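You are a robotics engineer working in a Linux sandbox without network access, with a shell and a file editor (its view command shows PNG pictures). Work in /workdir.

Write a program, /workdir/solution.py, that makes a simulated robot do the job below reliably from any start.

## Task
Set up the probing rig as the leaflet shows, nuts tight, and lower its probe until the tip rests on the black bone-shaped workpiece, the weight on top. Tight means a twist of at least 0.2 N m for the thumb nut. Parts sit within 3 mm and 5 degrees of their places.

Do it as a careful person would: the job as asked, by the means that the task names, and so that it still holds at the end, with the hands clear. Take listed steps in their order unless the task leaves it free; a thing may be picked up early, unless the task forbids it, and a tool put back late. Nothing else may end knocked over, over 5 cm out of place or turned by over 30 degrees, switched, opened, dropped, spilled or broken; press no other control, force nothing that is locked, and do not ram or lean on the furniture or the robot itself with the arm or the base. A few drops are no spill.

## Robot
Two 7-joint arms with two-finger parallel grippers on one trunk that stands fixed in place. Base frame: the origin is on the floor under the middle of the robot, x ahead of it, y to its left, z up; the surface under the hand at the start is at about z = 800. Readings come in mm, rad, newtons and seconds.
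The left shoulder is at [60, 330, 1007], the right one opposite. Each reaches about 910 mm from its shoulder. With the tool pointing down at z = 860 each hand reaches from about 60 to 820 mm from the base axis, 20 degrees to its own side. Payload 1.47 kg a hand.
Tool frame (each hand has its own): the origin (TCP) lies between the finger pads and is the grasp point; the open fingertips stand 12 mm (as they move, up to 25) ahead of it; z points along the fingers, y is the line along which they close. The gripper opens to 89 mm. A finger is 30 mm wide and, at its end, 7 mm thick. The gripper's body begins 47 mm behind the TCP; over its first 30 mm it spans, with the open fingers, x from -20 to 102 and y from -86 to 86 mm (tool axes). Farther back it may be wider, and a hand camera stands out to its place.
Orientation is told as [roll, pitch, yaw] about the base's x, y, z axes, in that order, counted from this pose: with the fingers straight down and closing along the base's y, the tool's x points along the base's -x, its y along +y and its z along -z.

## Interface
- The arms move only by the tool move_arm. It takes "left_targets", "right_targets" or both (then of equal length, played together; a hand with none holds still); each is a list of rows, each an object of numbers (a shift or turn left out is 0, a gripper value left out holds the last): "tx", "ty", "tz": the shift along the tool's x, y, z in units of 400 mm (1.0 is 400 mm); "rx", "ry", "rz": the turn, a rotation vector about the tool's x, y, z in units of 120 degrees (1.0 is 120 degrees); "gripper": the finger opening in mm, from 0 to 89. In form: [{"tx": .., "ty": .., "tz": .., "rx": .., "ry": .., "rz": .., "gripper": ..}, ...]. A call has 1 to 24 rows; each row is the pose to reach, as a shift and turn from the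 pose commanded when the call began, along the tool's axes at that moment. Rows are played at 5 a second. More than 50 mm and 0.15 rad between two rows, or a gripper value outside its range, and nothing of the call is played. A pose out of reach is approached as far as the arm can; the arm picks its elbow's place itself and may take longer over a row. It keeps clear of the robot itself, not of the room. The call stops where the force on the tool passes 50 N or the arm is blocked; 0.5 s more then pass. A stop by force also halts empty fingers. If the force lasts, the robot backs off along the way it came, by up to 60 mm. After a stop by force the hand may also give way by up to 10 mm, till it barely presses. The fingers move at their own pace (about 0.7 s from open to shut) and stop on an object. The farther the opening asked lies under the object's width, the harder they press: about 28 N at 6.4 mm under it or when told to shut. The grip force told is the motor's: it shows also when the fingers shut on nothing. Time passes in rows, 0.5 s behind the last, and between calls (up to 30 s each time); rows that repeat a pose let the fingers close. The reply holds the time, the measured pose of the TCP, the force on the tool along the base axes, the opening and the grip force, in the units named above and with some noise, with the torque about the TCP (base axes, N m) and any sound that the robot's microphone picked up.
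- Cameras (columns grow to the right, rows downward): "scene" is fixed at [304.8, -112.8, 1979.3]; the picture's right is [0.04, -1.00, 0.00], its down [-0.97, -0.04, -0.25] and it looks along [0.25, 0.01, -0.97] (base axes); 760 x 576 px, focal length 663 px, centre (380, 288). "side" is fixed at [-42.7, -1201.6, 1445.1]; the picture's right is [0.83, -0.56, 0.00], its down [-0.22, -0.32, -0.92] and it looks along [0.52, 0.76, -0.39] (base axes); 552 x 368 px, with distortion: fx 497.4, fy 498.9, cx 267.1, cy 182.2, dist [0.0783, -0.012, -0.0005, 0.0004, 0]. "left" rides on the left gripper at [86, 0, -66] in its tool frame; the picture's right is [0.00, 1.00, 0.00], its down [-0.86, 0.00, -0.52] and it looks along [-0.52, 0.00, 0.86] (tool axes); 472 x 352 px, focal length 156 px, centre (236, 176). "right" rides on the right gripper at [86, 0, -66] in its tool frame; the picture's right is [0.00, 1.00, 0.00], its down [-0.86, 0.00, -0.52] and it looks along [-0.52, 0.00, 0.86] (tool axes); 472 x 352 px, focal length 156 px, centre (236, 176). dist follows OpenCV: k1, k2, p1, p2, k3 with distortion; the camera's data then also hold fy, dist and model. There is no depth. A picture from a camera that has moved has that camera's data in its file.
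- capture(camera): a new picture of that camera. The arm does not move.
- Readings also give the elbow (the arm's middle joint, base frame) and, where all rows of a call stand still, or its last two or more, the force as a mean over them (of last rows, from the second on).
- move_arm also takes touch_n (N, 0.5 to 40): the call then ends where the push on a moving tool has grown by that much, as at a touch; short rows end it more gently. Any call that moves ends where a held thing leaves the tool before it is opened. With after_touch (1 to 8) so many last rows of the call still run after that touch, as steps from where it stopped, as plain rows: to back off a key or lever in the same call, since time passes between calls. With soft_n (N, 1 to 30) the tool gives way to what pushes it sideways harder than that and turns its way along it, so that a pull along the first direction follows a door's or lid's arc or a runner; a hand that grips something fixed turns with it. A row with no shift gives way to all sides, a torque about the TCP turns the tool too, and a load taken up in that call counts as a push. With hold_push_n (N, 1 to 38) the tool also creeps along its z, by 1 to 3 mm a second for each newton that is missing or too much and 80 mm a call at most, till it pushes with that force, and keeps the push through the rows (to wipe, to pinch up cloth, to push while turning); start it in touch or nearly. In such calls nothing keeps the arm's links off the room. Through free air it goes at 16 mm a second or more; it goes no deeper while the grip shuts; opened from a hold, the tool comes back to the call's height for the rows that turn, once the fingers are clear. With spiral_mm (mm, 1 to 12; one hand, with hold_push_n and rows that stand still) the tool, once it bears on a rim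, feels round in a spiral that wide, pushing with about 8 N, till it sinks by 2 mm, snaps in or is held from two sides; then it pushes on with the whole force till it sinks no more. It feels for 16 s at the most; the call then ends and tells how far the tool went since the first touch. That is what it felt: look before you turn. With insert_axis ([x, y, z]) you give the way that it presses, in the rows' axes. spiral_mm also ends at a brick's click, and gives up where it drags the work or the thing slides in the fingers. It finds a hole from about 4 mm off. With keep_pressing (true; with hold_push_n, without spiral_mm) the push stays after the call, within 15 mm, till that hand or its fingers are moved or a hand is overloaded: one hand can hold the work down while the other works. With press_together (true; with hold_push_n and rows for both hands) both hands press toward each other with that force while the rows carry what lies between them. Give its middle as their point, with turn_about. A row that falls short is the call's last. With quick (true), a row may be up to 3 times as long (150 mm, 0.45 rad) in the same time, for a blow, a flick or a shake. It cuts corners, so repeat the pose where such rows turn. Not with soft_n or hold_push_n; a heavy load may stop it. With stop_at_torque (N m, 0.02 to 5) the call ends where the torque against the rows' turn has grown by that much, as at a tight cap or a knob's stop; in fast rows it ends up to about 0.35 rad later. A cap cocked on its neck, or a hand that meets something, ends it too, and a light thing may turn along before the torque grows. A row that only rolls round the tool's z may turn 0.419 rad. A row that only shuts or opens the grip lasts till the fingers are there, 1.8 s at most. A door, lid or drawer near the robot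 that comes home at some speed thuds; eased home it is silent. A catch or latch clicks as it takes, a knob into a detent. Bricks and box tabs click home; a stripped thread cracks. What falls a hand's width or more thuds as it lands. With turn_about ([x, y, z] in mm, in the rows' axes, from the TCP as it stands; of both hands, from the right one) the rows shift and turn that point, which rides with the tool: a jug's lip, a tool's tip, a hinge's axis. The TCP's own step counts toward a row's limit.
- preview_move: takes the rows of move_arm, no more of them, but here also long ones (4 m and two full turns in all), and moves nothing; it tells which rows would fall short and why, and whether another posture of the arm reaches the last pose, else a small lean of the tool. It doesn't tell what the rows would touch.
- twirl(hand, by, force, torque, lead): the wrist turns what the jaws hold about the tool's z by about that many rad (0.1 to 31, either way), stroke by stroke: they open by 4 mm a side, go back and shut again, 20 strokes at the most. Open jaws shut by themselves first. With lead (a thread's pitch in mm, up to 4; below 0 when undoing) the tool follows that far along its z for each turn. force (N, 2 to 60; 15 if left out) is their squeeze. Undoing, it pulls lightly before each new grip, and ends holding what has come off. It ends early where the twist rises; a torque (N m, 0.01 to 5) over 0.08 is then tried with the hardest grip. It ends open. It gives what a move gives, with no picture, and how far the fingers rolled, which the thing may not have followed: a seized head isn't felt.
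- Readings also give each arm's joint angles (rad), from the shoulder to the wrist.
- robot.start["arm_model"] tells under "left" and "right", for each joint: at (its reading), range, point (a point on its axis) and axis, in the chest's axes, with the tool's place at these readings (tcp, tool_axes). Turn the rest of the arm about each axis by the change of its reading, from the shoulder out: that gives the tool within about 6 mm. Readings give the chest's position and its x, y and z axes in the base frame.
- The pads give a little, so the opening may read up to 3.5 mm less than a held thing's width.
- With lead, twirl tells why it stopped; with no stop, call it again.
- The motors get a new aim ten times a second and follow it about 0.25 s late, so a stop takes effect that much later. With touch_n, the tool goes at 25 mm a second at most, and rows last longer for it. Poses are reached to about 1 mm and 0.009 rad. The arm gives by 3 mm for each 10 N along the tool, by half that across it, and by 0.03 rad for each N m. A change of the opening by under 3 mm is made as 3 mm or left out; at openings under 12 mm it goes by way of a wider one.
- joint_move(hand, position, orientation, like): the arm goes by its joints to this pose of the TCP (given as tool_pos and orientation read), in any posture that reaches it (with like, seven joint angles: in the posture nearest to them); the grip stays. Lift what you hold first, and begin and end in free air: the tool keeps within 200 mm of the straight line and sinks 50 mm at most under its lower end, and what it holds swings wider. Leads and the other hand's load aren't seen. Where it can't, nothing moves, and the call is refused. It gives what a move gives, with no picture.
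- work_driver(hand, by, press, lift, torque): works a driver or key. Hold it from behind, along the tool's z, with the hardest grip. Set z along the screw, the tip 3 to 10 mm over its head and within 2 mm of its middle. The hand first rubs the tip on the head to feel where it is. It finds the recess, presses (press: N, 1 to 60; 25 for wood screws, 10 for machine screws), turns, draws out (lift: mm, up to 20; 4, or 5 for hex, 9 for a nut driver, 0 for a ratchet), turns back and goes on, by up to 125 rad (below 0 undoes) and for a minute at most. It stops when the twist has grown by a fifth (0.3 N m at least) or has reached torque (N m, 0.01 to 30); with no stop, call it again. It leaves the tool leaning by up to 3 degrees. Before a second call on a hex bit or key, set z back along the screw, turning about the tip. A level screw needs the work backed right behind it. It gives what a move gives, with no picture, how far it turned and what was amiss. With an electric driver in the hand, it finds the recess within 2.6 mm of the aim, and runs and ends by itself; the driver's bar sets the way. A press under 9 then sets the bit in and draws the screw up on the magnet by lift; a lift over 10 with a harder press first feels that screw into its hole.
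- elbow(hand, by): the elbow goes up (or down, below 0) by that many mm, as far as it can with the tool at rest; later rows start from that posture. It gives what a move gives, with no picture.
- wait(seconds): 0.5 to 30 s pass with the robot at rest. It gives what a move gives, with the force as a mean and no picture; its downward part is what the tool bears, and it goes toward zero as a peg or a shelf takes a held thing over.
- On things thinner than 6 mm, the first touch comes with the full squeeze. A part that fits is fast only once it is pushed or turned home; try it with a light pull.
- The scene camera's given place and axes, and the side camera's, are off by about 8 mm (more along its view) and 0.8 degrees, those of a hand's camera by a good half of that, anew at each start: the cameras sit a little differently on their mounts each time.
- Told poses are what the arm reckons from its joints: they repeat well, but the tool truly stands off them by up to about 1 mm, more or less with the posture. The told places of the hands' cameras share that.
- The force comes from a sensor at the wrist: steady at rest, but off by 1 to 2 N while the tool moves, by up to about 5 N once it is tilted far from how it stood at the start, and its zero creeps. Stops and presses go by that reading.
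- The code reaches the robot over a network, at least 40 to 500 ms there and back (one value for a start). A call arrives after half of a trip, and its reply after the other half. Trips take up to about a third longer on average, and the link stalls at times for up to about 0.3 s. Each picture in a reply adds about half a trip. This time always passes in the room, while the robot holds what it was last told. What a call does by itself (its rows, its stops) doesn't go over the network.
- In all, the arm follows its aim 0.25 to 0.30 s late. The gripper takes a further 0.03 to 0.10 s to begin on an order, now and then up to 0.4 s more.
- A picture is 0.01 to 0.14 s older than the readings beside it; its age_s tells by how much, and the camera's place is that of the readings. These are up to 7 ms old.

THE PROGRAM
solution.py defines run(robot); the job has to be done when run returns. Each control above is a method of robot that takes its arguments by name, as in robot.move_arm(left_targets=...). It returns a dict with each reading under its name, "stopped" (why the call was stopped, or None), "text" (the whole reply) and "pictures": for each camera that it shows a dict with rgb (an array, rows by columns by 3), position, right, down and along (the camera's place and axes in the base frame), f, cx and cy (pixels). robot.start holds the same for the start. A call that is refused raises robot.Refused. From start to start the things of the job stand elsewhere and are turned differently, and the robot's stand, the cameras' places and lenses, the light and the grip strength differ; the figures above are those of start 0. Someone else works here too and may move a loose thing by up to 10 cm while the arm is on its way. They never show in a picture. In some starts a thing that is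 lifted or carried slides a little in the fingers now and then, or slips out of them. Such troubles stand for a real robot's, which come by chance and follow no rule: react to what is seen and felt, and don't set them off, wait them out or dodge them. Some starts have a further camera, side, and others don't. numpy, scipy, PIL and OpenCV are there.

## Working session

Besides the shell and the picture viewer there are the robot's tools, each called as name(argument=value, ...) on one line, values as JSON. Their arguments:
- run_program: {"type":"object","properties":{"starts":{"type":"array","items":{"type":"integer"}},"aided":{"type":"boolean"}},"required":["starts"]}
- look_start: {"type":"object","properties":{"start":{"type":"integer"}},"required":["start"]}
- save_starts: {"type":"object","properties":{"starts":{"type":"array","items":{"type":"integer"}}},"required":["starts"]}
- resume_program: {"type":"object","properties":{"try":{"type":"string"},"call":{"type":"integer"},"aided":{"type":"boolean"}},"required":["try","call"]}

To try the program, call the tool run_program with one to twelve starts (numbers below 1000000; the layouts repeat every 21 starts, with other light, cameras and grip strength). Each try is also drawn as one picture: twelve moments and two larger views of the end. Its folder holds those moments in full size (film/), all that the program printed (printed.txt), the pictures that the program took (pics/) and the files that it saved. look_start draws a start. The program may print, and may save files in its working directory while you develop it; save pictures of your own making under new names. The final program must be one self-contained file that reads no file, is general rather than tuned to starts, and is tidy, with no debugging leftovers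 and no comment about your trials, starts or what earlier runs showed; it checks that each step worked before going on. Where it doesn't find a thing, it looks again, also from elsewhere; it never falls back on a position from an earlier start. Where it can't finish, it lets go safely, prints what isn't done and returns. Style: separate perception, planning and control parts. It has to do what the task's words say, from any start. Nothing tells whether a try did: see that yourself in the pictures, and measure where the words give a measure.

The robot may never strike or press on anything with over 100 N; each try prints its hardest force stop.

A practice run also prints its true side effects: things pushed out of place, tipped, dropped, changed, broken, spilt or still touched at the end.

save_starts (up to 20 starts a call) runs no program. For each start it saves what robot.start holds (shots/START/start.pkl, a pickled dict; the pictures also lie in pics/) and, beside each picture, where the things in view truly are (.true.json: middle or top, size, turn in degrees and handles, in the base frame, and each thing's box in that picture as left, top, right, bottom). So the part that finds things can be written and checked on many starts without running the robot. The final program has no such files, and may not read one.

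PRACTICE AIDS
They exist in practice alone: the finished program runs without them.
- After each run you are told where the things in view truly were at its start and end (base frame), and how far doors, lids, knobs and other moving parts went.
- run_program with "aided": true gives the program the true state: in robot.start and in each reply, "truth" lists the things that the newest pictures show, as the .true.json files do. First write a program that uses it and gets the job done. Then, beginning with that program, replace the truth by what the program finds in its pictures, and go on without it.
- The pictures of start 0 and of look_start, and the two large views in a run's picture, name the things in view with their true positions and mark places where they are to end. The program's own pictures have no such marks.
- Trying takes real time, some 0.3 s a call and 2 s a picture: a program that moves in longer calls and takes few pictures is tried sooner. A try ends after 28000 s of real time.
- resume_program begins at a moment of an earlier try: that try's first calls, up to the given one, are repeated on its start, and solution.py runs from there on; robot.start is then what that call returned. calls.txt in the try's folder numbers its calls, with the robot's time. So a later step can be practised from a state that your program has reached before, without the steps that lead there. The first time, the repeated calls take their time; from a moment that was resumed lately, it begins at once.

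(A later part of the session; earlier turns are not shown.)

```bash
cd /workdir; cat dev/x2.py; cat dev/w2.py; cd dev; python3 w2.py 036 2>&1 | tail -120
```

```text
_fin=Job.finished
def finished(self,step):
    r=_fin(self,step)
    return r and self.stirrings>=6 if step.shape is WEIGHT else r
Job.finished=finished
def stir(self, correction):
    opening = self.opening; var=(_D['job'].stirrings+int(_D['job'].base_home[0]))%2; _log('NOTE var',var)
    self.grip(0.0)
    middle = raised(correction @ self.aim, 0.4)
    self.line(middle, 2.0)
    radii=np.interp(np.arange(168),[0,12,156,167],[4.0,3.0,0.5,0.0]) if var==0 else np.interp(np.arange(96),[0,12,84,95],[4.2,3.2,0.9,0.0])
    spiral = at_height(np.tile(circle(1.0, count=12), (len(radii)//12, 1)) * radii[:, None], 0.0)
    for turns in np.split(spiral, len(radii)//24):
        self.play(shifted(middle, turns))
    _log('NOTE held',(self.tool[:3,3]-middle[:3,3]).round(1))
    self.grip(opening)
Hand.stir=stir
from dv import *
import re
def true_base(T,guess):
    pts=[]
    for t in T:
        c=np.array(t['centre'][:2],float); loc=apply(inverse(guess),[*c,818])[:2]
        cand={'probing base':[(0,0)],'locating dowel':DOWEL_PLACES,'datum ball':[BALL_PLACE],'round workpiece':[ROUND_PLACE],'bridge column':STUD_PLACES}.get(t['name'])
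        if cand:
            p=min(cand,key=lambda p:np.linalg.norm(loc-p))
            if np.linalg.norm(loc-p)<4: pts.append((p,c,1.5 if 'base' in t['name'] else 1 if 'dowel' in t['name'] or 'ball' in t['name'] else .6))
    f=lambda x:np.concatenate([(apply(pose([x[0],x[1],818],about('z',x[2])),[*p,0])[:2]-c)*w for p,c,w in pts])
    x=least_squares(f,np.r_[guess[:2,3],heading(guess)]).x
    return pose([x[0],x[1],818],about('z',x[2]))
def events(pattern):
    for d in sorted(glob.glob(f'/workdir/runs/{pattern}*')):
        run=os.path.basename(d); L=open(d+'/log.txt').read().split('\n'); N=ns(run)
        for i,l in enumerate(L):
            if 'NOTE woff' in l:
                n=int(l[1:].split()[0]); k=N.index(n); V=[lv(run,m) for m in N[k-2:k+1]]
                T={}
                for v in [lv(run,N[k-3])]+V:
                    for t in v.truth: T[(t['name'],tuple(np.round(np.array(t['centre'])/20)))]=t
                T=list(T.values()); w=V[-1].world; B=true_base(T,w.base); TT={t['name']:np.array(t['centre'],float) for t in T}
                yield run,n,V,w,B,TT,l
if __name__=='__main__':
    E=[]
    for run,n,V,w,B,TT,l in events(sys.argv[1]):
        for v in V: v.picture=None
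        nom=apply(B,[0,40,0.])
        print(run,n,'base err',(apply(w.base,[0,40,0.])-nom)[:2].round(1),*[f"{k.split()[-1]} {(TT[k]-nom)[:2].round(1)}" for k in('probe bridge','guide bush','plunger probe','probe weight')],f"|w| {apart(TT['probe weight'],nom):.1f}",l.split('woff')[1][:4])
        E.append((run,n,[v.n for v in V],B,TT))
    pickle.dump(E,open('/workdir/dev/wev.pkl','wb'))
036_start147 829 base err [ 0.1 -0.5] bridge [0.1 0.1] bush [0.1 1.1] probe [1.1 2.1] weight [2.1 4.1] |w| 4.6  4.7
036_start147 862 base err [-0.4 -0.4] bridge [ 0. -0.] bush [-1.  1.] probe [-2.  1.] weight [-3.  1.] |w| 3.1  2.5
036_start147 898 base err [-0.4 -0.3] bridge [ 0. -0.] bush [-1.  1.] probe [-1.  2.] weight [-2.  3.] |w| 3.6  3.4
036_start147 931 base err [ 0.  -0.6] bridge [ 0. -0.] bush [-1. -0.] probe [-1. -1.] weight [-2. -3.] |w| 3.6  2.8
036_start147 967 base err [ 0.  -0.5] bridge [ 0. -0.] bush [0. 1.] probe [1. 1.] weight [2. 1.] |w| 2.3  3.0
036_start147 1000 base err [-0.6 -0.4] bridge [ 0. -0.] bush [-1. -0.] probe [-1. -0.] weight [-3. -1.] |w| 3.1  2.0
036_start147 1036 base err [-0.2 -0.7] bridge [ 0. -0.] bush [-1. -0.] probe [-2. -1.] weight [-3. -2.] |w| 3.6  3.0
036_start147 1069 base err [-0.5 -0.5] bridge [ 0. -0.] bush [-1. -0.] probe [-1. -0.] weight [-3. -1.] |w| 3.1  2.1
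036_start148 931 base err [ 0.4 -1. ] bridge [-0.   0.1] bush [-0.   1.1] probe [1.  2.1] weight [1.  4.1] |w| 4.2  4.6
036_start148 967 base err [-0.1 -0.3] bridge [-0.   0.1] bush [-0.   0.1] probe [-0.  -0.9] weight [-0.  -1.9] |w| 1.9  1.6
036_start148 1006 base err [-0.2 -0.5] bridge [-0.   0.1] bush [1.  0.1] probe [1.  0.1] weight [ 1.  -0.9] |w| 1.3  2.4
036_start148 1042 base err [0.5 0.1] bridge [-0.   0.1] bush [-0.   1.1] probe [-0.   1.1] weight [-1.   3.1] |w| 3.2  3.2
036_start148 1081 base err [-0.2 -0.3] bridge [-0.   0.1] bush [-0.   0.1] probe [-1.   0.1] weight [-2.   0.1] |w| 2.0  2.3
036_start148 1117 base err [0.4 0.2] bridge [-0.   0.1] bush [1.  0.1] probe [ 1.  -0.9] weight [ 2.  -0.9] |w| 2.2  3.0
036_start148 1156 base err [0.4 0.2] bridge [-0.   0.1] bush [-0.   1.1] probe [-0.   1.1] weight [-0.   3.1] |w| 3.1  2.8
036_start148 1190 base err [-0.1 -0.4] bridge [-0.   0.1] bush [-0.   0.1] probe [-1.   0.1] weight [-3.  -0.9] |w| 3.2  2.1
036_start149 912 base err [ 0.1 -1.9] bridge [-0.8  0.2] bush [-0.8  0.2] probe [0.2 0.2] weight [3.2 1.2] |w| 3.5  4.4
036_start149 950 base err [-0.  -1.9] bridge [-0.8  0.2] bush [-0.8 -0.8] probe [-0.8 -0.8] weight [-1.8 -2.8] |w| 3.3  1.9
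036_start149 985 base err [ 0.2 -1.9] bridge [-0.8  0.2] bush [-1.8  0.2] probe [-2.8 -0.8] weight [-3.8 -1.8] |w| 4.2  3.5
036_start149 1023 base err [-0.4 -1.9] bridge [-0.8  0.2] bush [-0.8 -0.8] probe [-0.8 -0.8] weight [ 0.2 -1.8] |w| 1.8  2.2
036_start149 1058 base err [-0.1 -1.8] bridge [-0.8  0.2] bush [-0.8 -0.8] probe [-1.8 -0.8] weight [-1.8 -1.8] |w| 2.5  2.4
036_start149 1096 base err [ 0.  -1.7] bridge [-0.8  0.2] bush [-0.8 -0.8] probe [-0.8 -0.8] weight [ 0.2 -1.8] |w| 1.8  2.2
036_start149 1131 base err [-0.  -1.6] bridge [-0.8  0.2] bush [-0.8  0.2] probe [0.2 0.2] weight [2.2 0.2] |w| 2.2  2.6
036_start149 1169 base err [ 0.  -1.8] bridge [-0.8  0.2] bush [-0.8  0.2] probe [-0.8  1.2] weight [-1.8  1.2] |w| 2.2  1.7
036_start150 808 base err [-0.6  0.4] bridge [-0.3  0.8] bush [-0.3 -0.2] probe [-0.3 -1.2] weight [ 1.7 -3.2] |w| 3.6  4.1
036_start150 840 base err [-0.9  0.3] bridge [-0.3  0.8] bush [-1.3  0.8] probe [-2.3  1.8] weight [-4.3  2.8] |w| 5.1  5.2
036_start150 875 base err [-0.6 -0.8] bridge [-0.3  0.8] bush [-0.3 -0.2] probe [-0.3 -1.2] weight [ 0.7 -2.2] |w| 2.3  2.7
036_start150 907 base err [-0.3 -0.7] bridge [-0.2  0.8] bush [-0.2  0.8] probe [0.8 0.8] weight [ 1.8 -0.2] |w| 1.8  1.3
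036_start150 942 base err [-0.4 -0. ] bridge [-0.2  0.8] bush [-0.2 -0.2] probe [ 0.8 -0.2] weight [ 1.8 -1.2] |w| 2.2  2.1
036_start150 974 base err [-0.4 -0.7] bridge [-0.2  0.8] bush [-0.2 -0.2] probe [-0.2 -1.2] weight [-0.2 -2.2] |w| 2.2  2.8
036_start150 1009 base err [-0.3 -0.6] bridge [-0.2  0.8] bush [-0.2  0.8] probe [0.8 0.8] weight [1.8 1.8] |w| 2.6  1.3
036_start153 971 base err [ 0.  -0.7] bridge [-0.3 -0.1] bush [-0.3  0.9] probe [0.7 0.9] weight [1.7 1.9] |w| 2.6  3.2
036_start153 1005 base err [-0.1 -0.3] bridge [-0.4 -0. ] bush [-0.4 -0. ] probe [-0.4 -1. ] weight [ 0.6 -2. ] |w| 2.1  3.1
036_start153 1043 base err [ 0.1 -0. ] bridge [-0.3 -0.1] bush [-0.3  0.9] probe [0.7 0.9] weight [0.7 1.9] |w| 2.1  3.4
036_start153 1078 base err [ 0.  -0.1] bridge [-0.3 -0.1] bush [-1.3 -0.1] probe [-2.3 -1.1] weight [-4.3 -3.1] |w| 5.3  5.1
036_start153 1115 base err [0.1 0. ] bridge [-0.3 -0.1] bush [-0.3 -0.1] probe [-1.3 -1.1] weight [-2.3 -1.1] |w| 2.5  1.4
036_start153 1148 base err [-0.2 -0. ] bridge [-0.3 -0.1] bush [-0.3 -0.1] probe [-1.3 -1.1] weight [-2.3 -2.1] |w| 3.1  1.8
036_start153 1184 base err [ 0.1 -0. ] bridge [-0.3 -0.1] bush [-0.3  0.9] probe [-1.3  0.9] weight [-1.3  1.9] |w| 2.3  2.1
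036_start154 1060 base err [ 0.9 -0.6] bridge [-0.  1.] bush [-0.  1.] probe [-0.  2.] weight [-1.  5.] |w| 5.1  4.3
036_start154 1095 base err [-0.2  0. ] bridge [-0.  1.] bush [-0. -0.] probe [ 1. -0.] weight [ 2. -1.] |w| 2.3  3.2
036_start154 1128 base err [-0.4  0.1] bridge [-0.  1.] bush [-0.  1.] probe [-1.  2.] weight [-3.  3.] |w| 4.2  4.3
036_start154 1164 base err [-0.7  0.4] bridge [-0.  1.] bush [-0. -0.] probe [ 1. -0.] weight [ 2. -2.] |w| 2.9  3.2
036_start154 1197 base err [-0.1  0.2] bridge [-0.  1.] bush [-1.  1.] probe [-1.  1.] weight [-4.  2.] |w| 4.5  3.7
036_start154 1233 base err [-0.5 -0. ] bridge [-0.  1.] bush [-1.  1.] probe [-1.  1.] weight [-3. -0.] |w| 3.0  3.2
036_start154 1266 base err [-0.7 -0.2] bridge [-0.  1.] bush [-1.  1.] probe [-1. -0.] weight [-3. -0.] |w| 3.0  2.7
036_start154 1302 base err [-0.5  0.4] bridge [-0.  1.] bush [ 1. -0.] probe [ 1. -0.] weight [ 3. -2.] |w| 3.6  4.1
036_start154 1335 base err [-0.5 -0. ] bridge [-0.  1.] bush [-0.  1.] probe [-1.  1.] weight [-2.  1.] |w| 2.2  2.5
036_start158 1030 base err [-0.4  0.9] bridge [-0.4 -0.1] bush [-0.4 -0.1] probe [-1.4 -1.1] weight [-2.4 -2.1] |w| 3.2  3.6
036_start158 1063 base err [-0.6  0.7] bridge [-0.4 -0.1] bush [-0.4  0.9] probe [-0.4  1.9] weight [-0.4  3.9] |w| 3.9  3.2
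036_start158 1099 base err [-0.7 -0.1] bridge [-0.4 -0.1] bush [-0.4 -0.1] probe [-1.4 -1.1] weight [-1.4 -3.1] |w| 3.4  4.4
036_start158 1132 base err [-0.6  1.1] bridge [-0.4 -0.1] bush [-0.4  0.9] probe [-0.4  1.9] weight [0.6 3.9] |w| 3.9  3.6
036_start158 1168 base err [-0.9 -0.3] bridge [-0.4 -0.1] bush [-0.4  0.9] probe [0.6 0.9] weight [1.6 1.9] |w| 2.5  2.2
036_start158 1201 base err [-0.8  0.3] bridge [-0.4 -0.1] bush [-0.4 -0.1] probe [-0.4 -1.1] weight [-0.4 -2.1] |w| 2.1  2.6
036_start158 1237 base err [-0.6  1. ] bridge [-0.4 -0.1] bush [-0.4  0.9] probe [0.6 0.9] weight [1.6 2.9] |w| 3.3  2.4
036_start159 787 base err [-0.6 -0.2] bridge [-0.9  0.7] bush [0.1 0.7] probe [0.1 1.7] weight [1.1 2.7] |w| 2.9  3.2
036_start159 820 base err [-0.3 -0.1] bridge [-0.9  0.7] bush [-0.9  0.7] probe [-0.9  0.7] weight [-1.9  0.7] |w| 2.0  1.4
036_start159 856 base err [-0.7 -0.4] bridge [-0.8  0.8] bush [-0.8 -0.2] probe [-1.8 -0.2] weight [-1.8 -1.2] |w| 2.2  2.5
036_start159 889 base err [-0.5  0. ] bridge [-0.7  0.7] bush [-0.7  0.7] probe [-1.7  0.7] weight [-2.7  0.7] |w| 2.8  2.1
036_start159 925 base err [-0.9  0.1] bridge [-0.7  0.7] bush [-0.7  0.7] probe [-1.7  0.7] weight [-2.7  0.7] |w| 2.8  1.9
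036_start159 958 base err [-0.6 -0.1] bridge [-0.8  0.8] bush [0.2 0.8] probe [ 1.2 -0.2] weight [ 2.2 -0.2] |w| 2.2  3.0
036_start159 994 base err [-0.6 -0.1] bridge [-0.9  0.7] bush [-0.9  0.7] probe [0.1 0.7] weight [0.1 0.7] |w| 0.7  0.8
036_start162 899 base err [-0.2 -0.6] bridge [-0.2  0.8] bush [-0.2 -0.2] probe [ 0.8 -2.2] weight [ 3.8 -7.2] |w| 8.1  8.3
036_start162 932 base err [ 0.  -0.5] bridge [-0.2  0.8] bush [-0.2 -0.2] probe [-0.2 -1.2] weight [-0.2 -2.2] |w| 2.2  1.8
036_start162 968 base err [ 0.  -0.7] bridge [-0.2  0.8] bush [-1.2 -0.2] probe [-1.2 -0.2] weight [-2.2 -2.2] |w| 3.1  2.9
036_start162 1001 base err [-0.2 -0.8] bridge [-0.2  0.8] bush [-0.2 -0.2] probe [-0.2 -0.2] weight [ 1.8 -1.2] |w| 2.1  1.5
036_start162 1037 base err [-0.1 -0.7] bridge [-0.2  0.8] bush [-0.2  0.8] probe [0.8 0.8] weight [ 1.8 -0.2] |w| 1.8  1.7
036_start162 1070 base err [-0.4 -1. ] bridge [-0.2  0.8] bush [-0.2 -0.2] probe [-0.2 -0.2] weight [ 1.8 -0.2] |w| 1.8  1.2
036_start162 1106 base err [-0.4 -0.7] bridge [-0.2  0.8] bush [-0.2  0.8] probe [0.8 0.8] weight [1.8 1.8] |w| 2.6  2.4
036_start164 892 base err [-0.  -1.7] bridge [-0.1  0.1] bush [-0.1  1.1] probe [0.9 1.1] weight [0.9 2.1] |w| 2.2  3.0
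036_start164 926 base err [-0.4 -0.8] bridge [-0.1  0.1] bush [-0.1  0.1] probe [-1.1  0.1] weight [-2.1  0.1] |w| 2.1  1.9
036_start164 963 base err [ 0.9 -0.7] bridge [-0.1  0.1] bush [-0.1  1.1] probe [0.9 1.1] weight [1.9 2.1] |w| 2.8  2.9
036_start164 997 base err [-0.3 -0.8] bridge [-0.1  0.1] bush [-1.1  0.1] probe [-1.1  1.1] weight [-2.1  1.1] |w| 2.4  2.5
036_start164 1034 base err [ 0.8 -0.5] bridge [-0.1  0.1] bush [-1.1  1.1] probe [-1.1  1.1] weight [-2.1  2.1] |w| 3.0  2.7
036_start164 1068 base err [ 0.8 -0.6] bridge [-0.1  0.1] bush [-0.1  0.1] probe [ 0.9 -0.9] weight [ 0.9 -1.9] |w| 2.1  2.0
036_start164 1105 base err [-0.  -0.4] bridge [-0.1  0.1] bush [-0.1  0.1] probe [0.9 0.1] weight [ 1.9 -0.9] |w| 2.1  2.4
```

```bash
cd /workdir; grep -h -c "REFUSED" runs/036_*/log.txt | tr '\n' ' '; echo; grep -h "NOTE posture" runs/036_*/log.txt | wc -l; python3 lg.py 036 s | grep -v "16 weigh" | grep -E "#####|!|seek|nudge|asi|drag" | cut -c1-260; cat dev/w3.py; wc -l src/*
```

```text
0 0 0 0 0 0 0 0 0 0 
19
##### runs/036_start147
 0 dowel@120 [L0.5 -5>-5] !156  the dowel slipped [t90 L4.4 -30>60]
##### runs/036_start148
 12 thumb@583 [R2.2 15>15] !597  the thumb nut slipped [L2.4 15>15] 699: twist 0.26
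##### runs/036_start149
 9 column@408 408: drag 45 [-32. -14.   0.] [555, 702] [R0.8]
 13 thumb@626 [t90 R0.2 -0>0 asi] [R1.0] 729: twist 0.25 742: twist 0.26 755: twist 0.29
##### runs/036_start150
##### runs/036_start153
 9 column@512 512: drag 46 [-24.  10.   0.] [693, 669] [R1.3 20>20]
##### runs/036_start154
 9 column@491 491: drag 44 [-49.  24.   0.] [734, 555] [R1.3 15>15]
 12 thumb@614 [R2.2 15>15] 705: twist 0.05 718: twist 0.04 731: twist 0.03 !731  the nut bore only 0.05 N m 778: twist 0.24 791: twist 0.25 804: twist 0.25
##### runs/036_start158
 5 round @296 [L0.2] !323  the round workpiece is not seen in its place 343: changes [212. 532.] [231. 633.] [ 92. 639.] [ 80. 321.] [ 201. -559.] 395: sweep !532  the round workpiece was not found
##### runs/036_start159
##### runs/036_start162
 9 column@434 434: drag 45 [-27. -15.   0.] [698, 510] [R1.1 10>10] spiral@489
 11 bridg@527 [R0.5] !540  the bridge slipped [R0.5]
##### runs/036_start164
 13 thumb@627 [t91 R0.3 1>0 asi] [t9 R1.0 -9>0] spiral@674 735: twist 0.25 748: twist 0.25 761: twist 0.26
from dv import *
E=pickle.load(open('wev.pkl','rb'))
PR,WE,BU=STEPS[15],STEPS[16],STEPS[14]
def register(w,v,members,tilted=0.004):
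    v.hide_behind([Part(s.shape,w.base@w.mounted[s]) for s in w.mounted])
    f=fit(BASE_PRINT,w.base,[v],leeway(1.2,1.0,tilted,tilted),(2.0,1.5,1.2,1.0,0.8,0.8),play=0.0,extras=[Part(BASE,pose(-BASE_THICKNESS*UP))]+[Part(s.shape,w.mounted[s]) for s in w.mounted if s.shape in members])
    v.correct(inverse(v.told)@w.base@inverse(f.pose)@v.camera); return f
res={}
for run,n,N,B,TT in E:
    V=[lv(run,m) for m in N]; w=V[-1].world
    for s in (PR,WE):
        if s not in w.mounted: w.mounted[s]=inverse(w.base)@w.goal(s)
    tw=apply(inverse(B),TT['probe weight'])-[0,40,0]
    def rec(name,P): res.setdefault(name,[]).append(np.r_[B[:2,:2]@(apply(inverse(w.base),P)-[0,40,0]-tw)[:2],P[2]-TT['probe weight'][2]])
    b0=w.base
    w.follow_base(V); w.follow_swaying(V); rec('old',apply(w.base@w.mounted[WE],WEIGHT.anchor)); rec('oldprobe',apply(w.base@w.mounted[PR],[0,0,137.3]))
    P0=w.mounted[PR]; W0=w.mounted[WE]; cams=[inverse(v.told)@v.camera for v in V]
    for mname,members in (('all',(BRIDGE,NUT,COLUMN,BALL,BONE,BOW,ROUND)),('top',(BRIDGE,NUT,BUSH,BALL))):
        for v,c in zip(V,cams): v.correct(c); register(w,v,members)
        for up in (0.01,1.0):
            f=w.fit_mounted(WE,w.base@W0,V,leeway(1.5,up,0.02)); rec(f'{mname} weight up{up}',apply(f.pose,WEIGHT.anchor))
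            P=w.base@P0; P=raised(P,844-P[2,3]) 
            w.mask(V,PR); f=fit(PROBE,P,V,leeway(1.5,up,0.02),play=0.2,floor=844); rec(f'{mname} probe up{up}',apply(f.pose,[0,0,137.3]))
            for v in V: v.hide_behind([p for p in w.things(PR,WE)])
            f=fit(PROBE,P,V,leeway(1.5,up,0.02),play=0.2,floor=844,extras=[Part(WEIGHT,pose([0,0,130.3]))]); rec(f'{mname} both up{up}',apply(f.pose,[0,0,137.3]))
for k,r in res.items():
    r=np.array(r); print(f'{k:22s} mean',r.mean(0),'sd',r.std(0),'max',np.abs(r).max(0))
   197 src/a_geometry.py
   377 src/b_shapes.py
   811 src/c_perception.py
   668 src/d_planning.py
   316 src/e_control.py
   481 src/f_job.py
  2850 total
```

```bash
cd /workdir; cat src/f_job.py
```

```text
# ======================================================================================================================
# The job
# ======================================================================================================================

# Vantages are (turn from straight ahead, distance, lean); sights and areas are told for the bench's left side.
BASE_VANTAGES = [(0.0, 260.0, 0.3), (-2.2, 190.0, 0.0), (-1.2, 190.0, 0.5), (0.0, 190.0, 0.0), (1.2, 190.0, 0.5),
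                 (2.2, 190.0, 0.0)]
WIDE_VANTAGES = [(-2.0, 190.0, 0.1), (-0.8, 190.0, 0.4), (0.0, 220.0, 0.0), (0.8, 190.0, 0.4), (2.0, 190.0, 0.1)]
CLOSE_VANTAGES = [(-1.3, 135.0, 0.25), (0.0, 135.0, 0.1), (1.3, 135.0, 0.25)]
SIDE_VANTAGES = [(-1.0, 160.0, 1.2), (0.0, 160.0, 1.2), (1.0, 160.0, 1.2)]
SWEEP_VANTAGES = [(1.0, 0.1), (-1.0, 0.1), (0.3, 0.45), (-1.8, 0.3)]
TRAY_SIGHTS = [(-110, 190), (-10, 190), (85, 190), (85, 330), (-10, 330), (-110, 330), (-110, 470), (-10, 470), (85, 470)]
OUTER_SIGHTS = [(40, 560), (-130, 580), (-270, 500), (-270, 340), (-270, 180), (-270, 30), (-130, 30), (10, 30), (140, 60)]
TRAY_AREA, WHOLE_AREA = ((-200.0, 150.0), (60.0, 600.0)), ((-370.0, 200.0), (-40.0, 660.0))
MOST_SETBACKS, MOST_ACTIONS, MOST_DRAGS = 9, 45, 3

# How far the bare probe may lean and the weight may stand off its place, by the number of times that they were righted.
LEAN_LIMITS = ([0, 3, 6], np.radians([3.0, 3.6, 4.5]))
OFFSET_LIMITS = ([0, 10, 16, 20], [2.2, 2.6, 3.0, 7.0])
LADEN_LEAN = np.radians(7.5)


class Job:
    """Carries out the leaflet's steps, one hand at a time."""

    def __init__(self, robot):
        self.robot = robot
        self.troubles = (Setback, robot.Refused)
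        self.hands = [Hand(robot, "left"), Hand(robot, "right")]
        self.hand = self.hands[0]
        self.world = self.planner = self.move = self.stance = self.base_home = self.first_scene = None
        self.tightened, self.first_things, self.allowance = [], [], np.zeros(3)
        self.drags = self.truings = self.stirrings = self.sweeps = 0

    def take_turn(self, hand):
        """Gets the other hand out of the way."""
        for other in self.hands:
            if other is not hand:
                other.park(self.world.terrain())
        self.hand = hand
        return hand

    # Looking

    def take_bearings(self):
        """Finds the bench, the base, the true seats of the hands' cameras, the trays and the parts."""
        for overview in self.overviews():
            try:
                self.world = World(overview)
                for side, hand in enumerate(self.hands):
                    self.survey_side(side, self.find_base(self.take_turn(hand)))
            except self.troubles as trouble:
                print(f"Looking again: {trouble}")
                continue
            self.world.unexplored, self.first_things = [], self.world.snapshot()
            self.planner, self.base_home = Planner(self.world, [hand.arm for hand in self.hands]), self.world.base[:3, 3]
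            return
        raise Setback("the bench and the base were not made out")

    def overviews(self):
        """Views of the whole bench: from the scene camera, then from each hand held high."""
        unknown = Terrain(TABLE_LEVEL + 170.0, [])
        self.first_scene = self.overview(unknown)
        yield self.first_scene
        for looker in (*self.hands, None):
            yield self.overview(unknown, looker)

    def overview(self, terrain, looker=None):
        for hand in sorted(self.hands, key=lambda hand: hand is not self.hand):
            hand.park(terrain)
        if looker:
            looker.look_from(terrain, np.array([560.0, 0.0, TABLE_LEVEL]), [(0.0, 430.0, 0.3)])
        camera = looker.name if looker else "scene"
        picture = self.robot.capture(camera=camera)["pictures"][camera]
        return View(picture, told_camera(picture))

    def find_base(self, hand):
        """Looks at the base from all round, which also shows how the hand's camera sits."""
        world = self.world
        hand.seat = np.eye(4)
        views = hand.look_from(world.terrain(), world.base[:3, 3], BASE_VANTAGES)
        if len(views) < 3:
            raise Setback("the base is out of reach")
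        first = find_print(views[0], world.base, 35.0, np.radians([-3.0, 0.0, 3.0, 177.0, 180.0, 183.0]))
        guess = pose([*first.pose[:2, 3], world.base[2, 3]], about("z", heading(first.pose)))
        fits = [first] + [find_print(view, guess, 25.0, np.zeros(1)) for view in views[1:]]
        sightings = [(view, found) for view, found in zip(views, fits) if found.support > 0.3]
        if len(sightings) < 3:
            raise Setback("the base's pattern was not made out")
        world.base, hand.seat = calibrate(sightings, guess)
        for view in views:
            view.correct(hand.seat)
        return views

    def look_over(self, side, sights):
        hand, terrain, views = self.take_turn(self.hands[side]), self.world.terrain(), []
        for k, (x, y) in enumerate(sights):
            target = apply(self.world.bench, [x, (1 - 2 * side) * y, 10.0])
            turned, lean = SWEEP_VANTAGES[self.sweeps % len(SWEEP_VANTAGES)]
            views += hand.look_from(terrain, target, [(turned if k % 2 else -turned, 180.0, lean)])
        return views

    def survey_side(self, side, views):
        """Finds one tray and the parts that belong on it, looking further afield for any that are not near it."""
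        world = self.world
        views = views + self.look_over(side, TRAY_SIGHTS)
        world.trays[side] = find_plate(TRAY, views, world.bench @ pose([*TRAY_PLACES[side], 0.0]), 70.0, 0.15).pose
        if side == 0:
            world.bench = find_plate(BOARD, views, world.bench, 45.0, 0.05).pose
        else:
            world.missed.append(world.probe_in_tube())
        for sights, area in (([], TRAY_AREA), (OUTER_SIGHTS, WHOLE_AREA)):
            if any(world.lacking(shape) for shape in TRAY_PARTS[side]):
                views += self.look_over(side, sights)
                for shape in TRAY_PARTS[side]:
                    world.search(shape, views, world.table_points(side, area))
        world.clear_missed(STEPS[0], views)

    def look_round(self, spot, vantages):
        """Views of a spot by the nearer hand, and by the other if those are too few."""
        views = []
        for hand in sorted(self.hands, key=lambda hand: apart(hand.arm.shoulder, spot) - 60.0 * (hand is self.hand)):
            if len(views) < 3:
                views += self.take_turn(hand).look_from(self.world.terrain(), spot, vantages)
        if not views:
            raise Setback("a place cannot be looked at")
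        return views

    def examine(self, step, part):
        """Finds a doubtful part anew in close views."""
        part.examined = True
        views = self.look_round(part.centre, CLOSE_VANTAGES)
        self.world.miss(part)
        self.world.review(step, views, part.centre, 35.0)
        if not any(apart(other.centre, part.centre) < 45.0 for other in self.world.at_hand(part.shape)):
            self.world.decoys.append(part)

    def seek(self, step):
        """Looks for a step's part wherever the scene camera shows something new, and then all over the table."""
        world = self.world
        with world.unsure_of(step):
            self.hand.rise(world.terrain())
            scene = self.overview(world.terrain())
        spots = [spot for spot in changed_places(self.first_scene, scene, self.first_things + world.snapshot())
                 if world.on_table(spot, -10.0) and min(apart(spot, hand.arm.shoulder) for hand in self.hands) < FARTHEST_REACH]
        for spot in spots[:4]:
            if not world.at_hand(step.shape):
                with contextlib.suppress(Setback):
                    self.recover(step, spot)
        if step not in world.mounted and not world.at_hand(step.shape):
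            self.sweep(step)

    def sweep(self, step):
        """Searches the whole table for a step's part, at last also taking faint signs and parts that lie on others."""
        world = self.world
        self.sweeps += 1
        with world.unsure_of(step):
            self.hand.rise(world.terrain())
            sides = [self.look_over(side, TRAY_SIGHTS + OUTER_SIGHTS) for side in range(2)]
        for (least, on_top), (side, views) in itertools.product(
                [(World.SURE, False), (World.LIKELY, False), (World.LIKELY, True), (0.26, False)], enumerate(sides)):
            if not world.at_hand(step.shape):
                world.search(step.shape, views, world.table_points(side, WHOLE_AREA), least, on_top)
        world.clear_missed(step, sides[0] + sides[1])
        if not world.at_hand(step.shape):
            world.decoys = [decoy for decoy in world.decoys if decoy.shape is not step.shape]
            raise Setback(f"the {step.shape.name} was not found", world.goal(step)[:3, 3])

    # Handling

    def draw_base_near(self, step):
        """Drags the base a little way by a stud whose nut could not be turned where it stands; tells whether it did."""
        world = self.world
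        if self.drags >= MOST_DRAGS or not any(mate in STUDS for mate in step.mates):
            return False
        if (way := self.planner.drawing_near(LONGEST_DRAG - apart(world.base[:3, 3], self.base_home))) is None:
            return False
        self.drags += 1
        number, stance, pull = way
        hand = self.take_turn(self.hands[number])
        hand.grip(WIDE_OPEN)
        over = hand.lift_to_clear(stance.tool, world.base[2, 3] + STUD_HEIGHT)
        hand.hover(world.terrain(), stance, over)
        hand.glide(raised(stance.tool, over))
        hand.glide(stance.tool)
        hand.drag(pull)
        world.base = shifted(world.base, (hand.tool[:3, 3] - stance.tool[:3, 3]) * [1.0, 1.0, 0.0])
        hand.glide(raised(hand.aim, over))
        self.recover(step, world.base[:3, 3])
        return True

    def nudge(self, step, part):
        """Draws a part that cannot be grasped where it lies towards more room, and looks where it has got to."""
        world = self.world
        number, self.stance, shift = self.planner.nudging(part)
        hand, tool = self.take_turn(self.hands[number]), self.stance.tool
        hand.grip(0.0)
        hand.hover(world.terrain(), self.stance, 30.0)
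        hand.glide(raised(tool, 12.0))
        met = hand.nudge(tool, shift)
        moved = (hand.tool[:3, 3] - tool[:3, 3]) * [1.0, 1.0, 0.0]
        part.pose = shifted(part.pose, moved)
        world.miss(part, decoy=not met)
        hand.glide(raised(hand.aim, 20.0), 20.0)
        if not met:
            raise Setback(f"the fingers did not meet the {part.shape.name}", part.centre)
        self.recover(step, part.centre - moved / 2)

    def pick(self, hand, part, move):
        """Takes a part if two looks on the way down show that it is where it was; tells whether it did."""
        world, self.move, self.stance, planned = self.world, move, move.pick, part.centre
        relative = inverse(part.pose) @ move.pick.tool
        hand.grip(move.width + PICK_GAP)
        over = hand.lift_to_clear(move.pick.tool, part.skin[:, 2].max())
        hand.hover(world.terrain(), move.pick, over + 35.0)
        views = []
        for _ in range(2):
            views.append(hand.look())
            neighbours = [other for other in world.loose if not other.examined and other is not part]
            for missing in world.gone(neighbours, views) if world.follow_part(part, views) else [part]:
                world.miss(missing)
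                raise Setback(f"the {missing.shape.name} is not where it was", missing.centre)
            if apart(part.centre, planned) > 6.0:
                hand.rise(world.terrain())
                return False
            hand.glide(raised(part.pose @ relative, over))
        tool = part.pose @ relative
        if hand.feel(tool):
            hand.line(raised(hand.aim, 0.7))
        short = inverse(hand.tool) @ tool
        if short[2, 3] > 5.0 or not hand.take(Part(part.shape, shifted(move.hold, short[:3, 3] * [1.0, 0.0, 1.0])), move.width):
            world.miss(part, decoy=hand.opening < 3.0)
            raise Setback(f"the fingers did not get hold of the {part.shape.name}", part.centre)
        world.loose.remove(part)
        hand.rise(world.terrain(), max(20.0, move.source.depth + 8.0))
        return True

    def carry(self, hand, move):
        """Brings the load over its target and checks how it sits in the fingers; gives the views taken on the way down."""
        self.stance = move.place
        hand.hover(self.world.terrain(), move.place, move.target.depth + 45.0)
        views = [hand.look()]
        hand.glide(raised(move.place.tool, move.target.depth + 20.0))
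        views.append(hand.look())
        hand.load.pose = self.world.follow_load(hand.load, views, move.pick.tool[2, :3])
        return views

    def put_down(self, hand, move):
        world, shape = self.world, hand.load.shape
        self.carry(hand, move)
        tool = move.placing(move.target.frame, hand.load.pose)
        hand.glide(raised(tool, move.target.depth + 12.0))
        hand.feel(raised(tool, -4.0), 2.5, 1.5)
        frame = settled(shape, hand.tool @ hand.load.pose, world.ground())
        world.loose.append(Part(shape, frame, examined=move.target.gap < TIPPING_GAP))
        hand.let_go(move.target.gap)
        hand.rise(world.terrain(), 20.0)

    def mount(self, hand, move, step):
        """Sets the load in its place, and looks whether it stays there."""
        world = self.world
        views = self.carry(hand, move)
        if not world.follow_base(views, hand.load):
            raise Setback("the base is not where it was", world.base[:3, 3])
        world.follow_mates(step, views, hand.load)
        tool = move.placing(world.goal(step), hand.load.pose)
        hand.glide(raised(tool, step.stroke + 12.0))
        if step.sways:
            hand.dab_home(dab_targets(tool, hand.load), step.stroke)
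        else:
            hand.slide_home(raised(tool, step.thread), step.stroke - step.thread)
        if step.thread and move.source.grasps.axial[move.grasp]:
            hand.screw(max(0.0, ROLL_RANGE - hand.rolled))
        placed = Part(step.shape, raised(world.goal(step), step.thread))
        world.missed.append(placed)
        hand.let_go()
        views = [hand.look()]
        hand.rise(world.terrain(), 35.0)
        views.append(hand.look())
        if step.sways:
            views += self.look_round(apply(world.base, GUIDE_CENTRE), SIDE_VANTAGES)
        world.follow_base(views)
        found = world.find_on_place(step, views)
        if found.support < World.PRESENT or not world.in_place(step, found.pose):
            raise Setback(f"the {step.shape.name} is not seen in its place", world.goal(step)[:3, 3])
        world.missed.remove(placed)
        world.mounted[step] = inverse(world.base) @ found.pose
        world.follow_swaying(views)

    def true_up(self, step):
        """Sets the probe upright in its guide, after taking off what lies on it."""
        world = self.world
        for later in [other for other in world.mounted if step in other.mates]:
            world.loose.append(Part(later.shape, world.base @ world.mounted.pop(later), examined=True))
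        if in_the_way := world.in_the_way(step):
            self.shift(step, in_the_way[0], self.planner.clearing(in_the_way[0]), False)
            return
        self.truings += 1
        with self.hand_round(step) as correction:
            self.hand.true_up(6.0 + 12.0 * (tilt(world.mounted[step]) > 0.12), correction)

    def centre(self, step):
        """Brings the weight nearer to the guide's axis, aiming beside it to allow for how it came to rest before."""
        self.stirrings += 1
        with self.hand_round(step) as correction:
            self.hand.stir(shifted(correction, self.allowance))
        offset = self.world.offset(step)
        excess = np.clip(np.linalg.norm(offset) - 2.0, 0.0, 2.0)
        self.allowance = 0.85 * self.allowance - 0.45 * excess * unit(offset)

    @contextlib.contextmanager
    def hand_round(self, step):
        """Has an open hand round a swaying part, giving the motion that would right it; then looks how the part leans."""
        world = self.world
        move = self.planner.on_the_spot(step)
        hand, self.stance = self.take_turn(self.hands[move.arm]), move.place
        hand.grip(move.width + SWAYING_GAP)
        over = hand.lift_to_clear(move.place.tool, world.goal(step)[2, 3] + step.shape.height)
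        hand.hover(world.terrain(), move.place, over)
        world.follow_base([hand.look()])
        upright = world.upright(step)
        tool = move.placing(upright, move.hold)
        hand.glide(raised(tool, over))
        hand.glide(tool)
        yield righting(step.shape, world.base @ world.mounted[step], upright, tool[:3, 1])
        hand.glide(raised(hand.aim, over))
        hand.rise(world.terrain())
        views = self.look_round(apply(world.base, GUIDE_CENTRE), SIDE_VANTAGES)
        world.follow_base(views)
        world.follow_swaying(views)

    def tighten(self, step):
        """Screws a nut down to its seat and makes it tight."""
        world = self.world
        move = self.planner.on_the_spot(step)
        hand, self.stance = self.take_turn(self.hands[move.arm]), move.place
        hand.grip(NUT_OPENING)
        hand.hover(world.terrain(), move.place, 45.0)
        if not world.follow_base([hand.look()]):
            raise Setback("the base is not where it was", world.base[:3, 3])
        tool = move.placing(world.goal(step), move.hold)
        hand.glide(raised(tool, 25.0))
        hand.glide(tool)
        hand.run_down(tool[:3, 3], step.thread)
        hand.glide(raised(hand.aim, 30.0))
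        hand.grip(0.0)
        top = apply(world.goal(step), NUT.height * UP) - finger_reach(0.0) * tool[:3, 2]
        twist = 0.0
        for _ in range(3):
            if twist < 1.3 * TIGHT:
                twist = max(twist, hand.wring(top))
        if twist < 1.1 * TIGHT:
            raise Setback(f"the nut bore only {twist:.2f} N m")
        world.mounted[step] = pose(step.place)
        self.tightened.append(step)
        hand.rise(world.terrain(), 20.0)

    # Getting on

    def finished(self, step):
        if not self.world or step not in self.world.mounted:
            return False
        if step.shape is PROBE and not any(step in other.mates for other in self.world.mounted):
            return tilt(self.world.mounted[step]) < np.interp(self.truings, *LEAN_LIMITS)
        if step.shape is PROBE:
            return tilt(self.world.mounted[step]) < LADEN_LEAN
        if step.shape is WEIGHT:
            return np.linalg.norm(self.world.offset(step)) < np.interp(self.stirrings, *OFFSET_LIMITS)
        return not step.thread or step in self.tightened

    def lack(self, step):
        """What an unfinished step still needs, in words."""
        if not self.world or step not in self.world.mounted:
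            return f"placing a {step.shape.name}"
        return f"tightening a {step.shape.name}" if step.thread else f"setting the {step.shape.name} upright"

    def due(self):
        return next((step for step in STEPS if not self.finished(step)), None)

    def shift(self, step, part, move, direct):
        """Takes a part directly to a step's place or to a rest or, where there is no move for it, nudges it."""
        try:
            if move is None:
                self.nudge(step, part)
            elif self.pick(self.take_turn(self.hands[move.arm]), part, move):
                if direct:
                    self.mount(self.hand, move, step)
                else:
                    self.put_down(self.hand, move)
        except Setback as setback:
            at_fault = setback.spot is None or apart(setback.spot, part.centre) < 1.0
            if at_fault and part in self.world.loose and part.support < World.SURE:
                self.world.miss(part, decoy=True)
            raise

    def advance(self, step):
        """Does the next thing that the step needs."""
        world, self.stance = self.world, None
        if step in world.mounted and step.thread:
            self.tighten(step)
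        elif step in world.mounted and step.shape is PROBE:
            self.true_up(step)
        elif step in world.mounted:
            self.centre(step)
        elif world.doubtful():
            self.examine(step, min(world.doubtful(), key=lambda part: apart(part.centre, self.hand.tool[:3, 3])))
        elif not world.at_hand(step.shape):
            self.seek(step)
        elif not self.draw_base_near(step):
            self.shift(step, *self.planner.next_move(step))

    def unload(self):
        """Sets aside what the hand holds or, if that fails, sets it down where it is."""
        hand = self.hand
        try:
            hand.loosen()
            if hand.load:
                depth = -self.world.terrain().headroom(apply(hand.tool, hand.load.skin), 9.0)
                hand.rise(self.world.terrain(), depth + 10.0)
                self.put_down(hand, self.planner.cut_short(self.move))
        except self.troubles:
            if hand.load:
                hand.set_down()

    def recover(self, step, spot):
        """Frees the hand, and finds anew what lies round the spot where something went wrong."""
        world = self.world
        spot = np.r_[spot[:2], world.ground().height(spot) + 15.0]
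        self.unload()
        with world.unsure_of(step, spot):
            self.hand.rise(world.terrain())
            views = self.look_round(spot, WIDE_VANTAGES)
        world.review(step, views, spot, 150.0)

    def do(self, step):
        """Works at a step for as long as it is due, starting afresh after each setback."""
        setbacks, spot = 0, None
        for _ in range(MOST_ACTIONS):
            try:
                if spot is not None:
                    self.recover(step, spot)
                    spot = None
                if step is not self.due():
                    return
                self.advance(step)
            except self.troubles as trouble:
                setbacks += 1
                if setbacks > MOST_SETBACKS:
                    raise
                print(f"Trying again: {trouble}")
                if self.stance:
                    self.planner.shunned.append(self.stance.tool)
                if spot is None:
                    spot = getattr(trouble, "spot", None)
                    spot = self.hand.tool[:3, 3] if spot is None else spot
        raise Setback(f"the {step.shape.name} did not get to its place")

    def retire(self):
        """Lets go of anything that is still held, and takes the hands clear."""
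        try:
            self.unload()
            self.hand.rise(self.world.terrain())
            for hand in sorted(self.hands, key=lambda hand: hand is not self.hand):
                hand.park(self.world.terrain())
        except self.troubles as trouble:
            print(f"The hands may not be clear: {trouble}")


def run(robot):
    job = Job(robot)
    try:
        job.take_bearings()
        for _ in range(len(STEPS) + 8):
            if step := job.due():
                job.do(step)
    except job.troubles as trouble:
        print(f"Giving up: {trouble}")
    if job.world:
        job.retire()
    left = [job.lack(step) for step in STEPS if not job.finished(step)]
    print("Not done: " + ", ".join(left) if left else "The rig is set up.")
```

```bash
cd /workdir; python3 lg.py 036 s | sed -n '/start158/,/start159/p' | cut -c1-330 | head -14; cat runs/036_start158/printed.txt | head; grep -n "" runs/036_start158/log.txt | awk -F'[\\[ ]' '$2>=296 && $2<=345' | cut -c1-210 | head -80
```

```text
##### runs/036_start158
 0 dowel@117 [L0.3] 161: posture [-0.26 -0.    0.26  0.   -0.01 -0.    0.  ]
 1 dowel@175 [L0.4] 188: posture [-0.19  0.    0.19 -0.01 -0.02  0.    0.02]
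 2 dowel@204 [L0.2] spiral@227
 3 dowel@237 [L0.2] spiral@258
 4 dowel@268 [L0.3]
 5 round @296 [L0.2] !323  the round workpiece is not seen in its place 343: changes [212. 532.] [231. 633.] [ 92. 639.] [ 80. 321.] [ 201. -559.] 395: sweep !532  the round workpiece was not found
 6 bowed @548 [L0.7] 565: posture [-0.15  0.    0.16 -0.   -0.01  0.    0.02]
 7 bone-s@579 [L1.0 10>10]
 8 datum @611 [L0.7]
 9 column@638 [R0.8]
 10 colum@671 [R0.8]
 11 bridg@701 [R0.5]
 12 thumb@730 [R0.5] spiral@753 814: twist 0.28
[ WARN:0@462.533] global loadsave.cpp:1063 imwrite_ Unsupported depth image for selected encoder is fallbacked to CV_8U.
The rig is set up.
287:[296 476s c71]   fit _fit_base base p sup 0.85 seen 1884 moved [ 0.2  0.2 -0. ] [-0.  0. -0.] TRUTH [-0.5 -0.7] yaw -20.88/-21.0
288:[296 476s c71]   fit fit_mounted dowel sup 0.41 seen 63 moved [ 0.3 -0.1 -0.2] [ 6.  7. -0.] TRUTH [-0.4 -0.3  0.8] tilt 0.5/0
289:[296 476s c71] === STEP 5 round workpiece
290:[296 476s c72] PLAN round workpiece [569. 274. 819.] tilt 0 sup 0.69 L cost 0.2 grasp 0.22 lean 0>0 direct [473. -42. 818.] 0
291:[297 479s c72] l move_ 2 at [472.7 -42.  913.1] err [-0.3  0.6 -0.2] [0. 0. 0.] F [0.1 0.  0.3] w55.6   
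292:[298 480s c72] l joint  at [569.3 275.  894.3] err [ 0.1  0.5 -0.3] [-0.  2.  5.] F [-0.1  0.2  0.2] w55.6   
293:[299 481s c72] l wait  at [569.3 274.5 894.9] err [0.1 0.  0.3] [-0.  0.  3.] F [0.1 0.  0.5] w55.6   
294:[300 481s c72]   fit follow_part round  sup 0.65 seen 242 moved [-0.9 -0.2 -0.2] [0. 0. 0.] TRUTH [-0.6 -0.7 -0.2] tilt 0.0/0
295:[301 484s c72] l move_ 8 touch_n=8.0 at [568.2 274.5 859.6] err [-0.2  0.2 -0. ] [-0.  0.  3.] F [0.1 0.  0.6] w55.6   
296:[302 485s c72] l wait  at [568.2 274.5 859.7] err [-0.2  0.2  0.1] [-0.  0.  3.] F [0.  0.  0.4] w55.6   
297:[303 485s c72]   fit follow_part round  sup 0.71 seen 534 moved [-0.6 -0.1 -0.6] [ 0. -0. -0.] TRUTH [-1.2 -0.8 -0.6] tilt 0.0/0
298:[304 486s c72] l move_ 1 touch_n=8.0 at [568.2 274.5 859.7] err [0.4 0.3 0.1] [-0.  2.  3.] F [0.1 0.1 0.3] w55.6   
299:[305 489s c72] l move_ 14 touch_n=4.0 at [567.8 273.7 833.3] err [-0.  -0.5  0.2] [-0.  2.  3.] F [ 0.  -0.1  0.5] w55.6   
300:[306 491s c72] l move_ 2 at [567.8 273.8 833.5] err [-0.  -0.4  0.4] [-0.  2.  3.] F [-0.1  0.1  0.5] w44.0   
301:[307 493s c72] l move_ 7 touch_n=12.0 at [567.5 273.9 865.3] err [-0.3 -0.3  0.2] [-0.  2.  3.] F [-0.1  0.1  0. ] w44.0   
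302:[308 495s c72] l joint  at [473.1 -42.2 970.2] err [0.3 0.2 0.1] [ 1. -1.  1.] F [ 0.3  0.1 -0.1] w44.0   
303:[309 496s c72] l joint  at [473.1 -42.7 920.3] err [ 0.3 -0.3  0.2] [ 0. -3.  3.] F [ 0.   0.  -0.2] w44.0   
304:[310 497s c72] l wait  at [473.1 -42.6 920.3] err [ 0.3 -0.2  0.2] [ 0. -3.  3.] F [0.2 0.  0. ] w44.0   
305:[312 498s c72] l move_ 5 touch_n=8.0 at [472.7 -42.5 894.5] err [-0.1 -0.1 -0.6] [ 0. -3.  3.] F [0.3 0.1 0.1] w44.0   
306:[313 500s c72] l wait  at [472.7 -42.5 894.8] err [-0.1 -0.1 -0.3] [ 0. -3.  3.] F [0.2 0.3 0.1] w44.0   
307:[314 500s c72]   load TRUTH [-1.3  0.5 -0.5] tilt 0.2/0
308:[314 500s c72]   fit _fit_base base p sup 0.88 seen 1477 moved [-0.  0. -0.] [-0.  0. -0.] TRUTH [-0.5 -0.6] yaw -20.88/-21.0
309:[314 500s c72]   fit fit_mounted dowel sup 0.25 seen 24 moved [ 0. -0. -0.] [ 0.  0. -0.] TRUTH [-0.4 -0.2  0.7] tilt 0.5/0
310:[315 501s c72] l move_ 2 touch_n=8.0 at [473.  -42.7 887.9] err [ 0.2 -0.3  0.6] [ 0. -3.  3.] F [0.1 0.  0.2] w44.0   
311:[316 506s c72] l move_ 23 touch_n=4.0 at [472.4 -41.8 845.6] err [-0.4  0.6  3.8] [ 1. -1.  3.] F [-0.4  0.6  0.2] w44.0  STOP  touch 
312:[317 507s c72] l move_ 2 at [473.2 -42.3 845.5] err [ 0.8 -0.5 -0.1] [-1. -1. -0.] F [0.2 0.  0.2] w56.0   
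313:[318 509s c72] l move_ 6 touch_n=8.0 at [472.9 -42.4 872.4] err [ 0.5 -0.6  0.2] [-1. -1. -0.] F [ 0.2 -0.1  0.3] w56.0   
314:[319 510s c72] l wait  at [472.9 -42.3 872.3] err [ 0.5 -0.5  0.1] [-1. -1. -0.] F [ 0.2 -0.2  0.3] w56.0   
315:[321 512s c72] l move_ 7 touch_n=12.0 at [472.5 -41.7 907.3] err [0.1 0.1 0.1] [-1. -1. -0.] F [0.1 0.  0.1] w56.0   
316:[322 513s c72] l wait  at [472.6 -41.7 907. ] err [ 0.2  0.1 -0.2] [-1. -1. -0.] F [ 0.1 -0.1  0.2] w56.0   
317:[323 513s c73]   fit _fit_base base p sup 0.79 seen 1872 moved [ 0.1 -0.2 -0. ] [-0.  0. -0.] TRUTH [-0.4 -0.8] yaw -20.89/-21.0
318:[323 513s c73]   fit fit_mounted round  sup 0.28 seen 239 moved [ 0.  -0.1 -0.5] [ 0. -3.  0.] TRUTH [-1.1 -0.7 -0.5] tilt 0.2/0
319:[323 513s c73] SETBACK the round workpiece is not seen in its place
320:[324 515s c73] l move_ 3 touch_n=12.0 at [472.9 -42.  919.2] err [ 0.5 -0.2  0. ] [-1. -1. -0.] F [0.2 0.  0.4] w56.0   
321:[325 517s c73] l joint  at [489.3 -36.  931.4] err [0.4 0.1 0.4] [ 1. -3. -2.] F [ 0.5 -0.4  0.6] w56.0   
322:[326 519s c73] l joint  at [502.8 -30.1 942.9] err [ 0.  -0.4 -0. ] [-2.  5.  0.] F [0.1 0.  0.2] w56.0   
323:[327 520s c73] l wait  at [502.9 -30.  943. ] err [ 0.1 -0.3  0.1] [-1.  3.  2.] F [0.1 0.  0.2] w56.0   
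324:[329 522s c73] l joint  at [470.6  20.5 928.6] err [ 0.  -0.5  0.2] [ 0. -2.  4.] F [ 0.2 -0.6  0.3] w56.0   
325:[330 523s c73] l wait  at [470.7  20.5 928.6] err [ 0.1 -0.5  0.2] [ 2. -2.  0.] F [ 0.2 -0.5  0.3] w56.0   
326:[332 525s c73] l joint  at [464.5 -35.1 973.7] err [-0.1 -0.1 -0.1] [-2.  2.  0.] F [-0.1  0.   0.1] w56.0   
327:[333 526s c73] l wait  at [464.4 -35.  973.9] err [-0.2  0.   0.1] [-4.  1. -1.] F [-0.1 -0.1  0.2] w56.0   
328:[335 529s c73] l joint  at [408.9 -47.2 929.2] err [-0.6 -0.5  0.8] [-3. -1.  2.] F [-0.4  0.3  0.5] w56.0   
329:[336 530s c73] l wait  at [409.2 -46.9 928.9] err [-0.3 -0.2  0.5] [-2. -0.  1.] F [-0.3  0.2  0.4] w56.0   
330:[338 532s c73] l joint  at [463.5 -73.5 943.2] err [0.4 0.1 0.3] [2. 2. 3.] F [0.1 0.  0.2] w56.0   
331:[339 533s c73] l wait  at [463.3 -73.4 943.2] err [0.2 0.2 0.3] [3. 1. 1.] F [0.  0.  0.2] w56.0   
332:[340 533s c73]   fit _fit_base base p sup 0.79 seen 5677 moved [-0.   0.2 -0. ] [-0.  0. -0.] TRUTH [-0.4 -0.6] yaw -20.91/-21.0
333:[340 533s c73]   fit follow_part thumb  sup 0.71 seen 649 moved [-0.1 -0.9 -0.2] [0. 0. 0.] 
334:[340 533s c73]   fit fit_mounted round  sup 0.29 seen 320 moved [ 0.3 -0.3 -0.7] [-1. -0.  0.] TRUTH [-0.8 -0.7  0.3] tilt 0.1/0
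335:[340 533s c76]   fit gone round  sup 0.29 seen 287 moved [ 0.4 -0.3 -0.5] [-1. -0.  0.] TRUTH [-0.8 -0.7 -0.5] tilt 0.1/0
336:[340 533s c76] REVIEW [473. -43. 833.] 150.0 5 views; new: lacking ['roun']
337:[341 538s c76] l joint  at [ 491.1  284.5 1052.7] err [-0.3  0.8  0.2] [-1. -0. -1.] F [ 0.4 -0.3  0.3] w56.0   
338:[342 541s c76] l joint  at [ 299.8  480.1 1080.3] err [-0.2  0.1  0.3] [ 0.  0. -1.] F [ 0.8 -0.3  0.3] w56.0   
339:[343 541s c76] NOTE changes [212. 532.] [231. 633.] [ 92. 639.] [ 80. 321.] [ 201. -559.]
340:[344 544s c76] l joint  at [196.8 560.4 924.7] err [-0.  -0.1 -0.2] [-4. -0. -2.] F [ 0.  -0.2  0.2] w56.0   
341:[345 545s c76] l wait  at [197.1 560.5 925. ] err [ 0.3 -0.   0.1] [-4.  0. -2.] F [ 0.  -0.4  0.3] w56.0   
```

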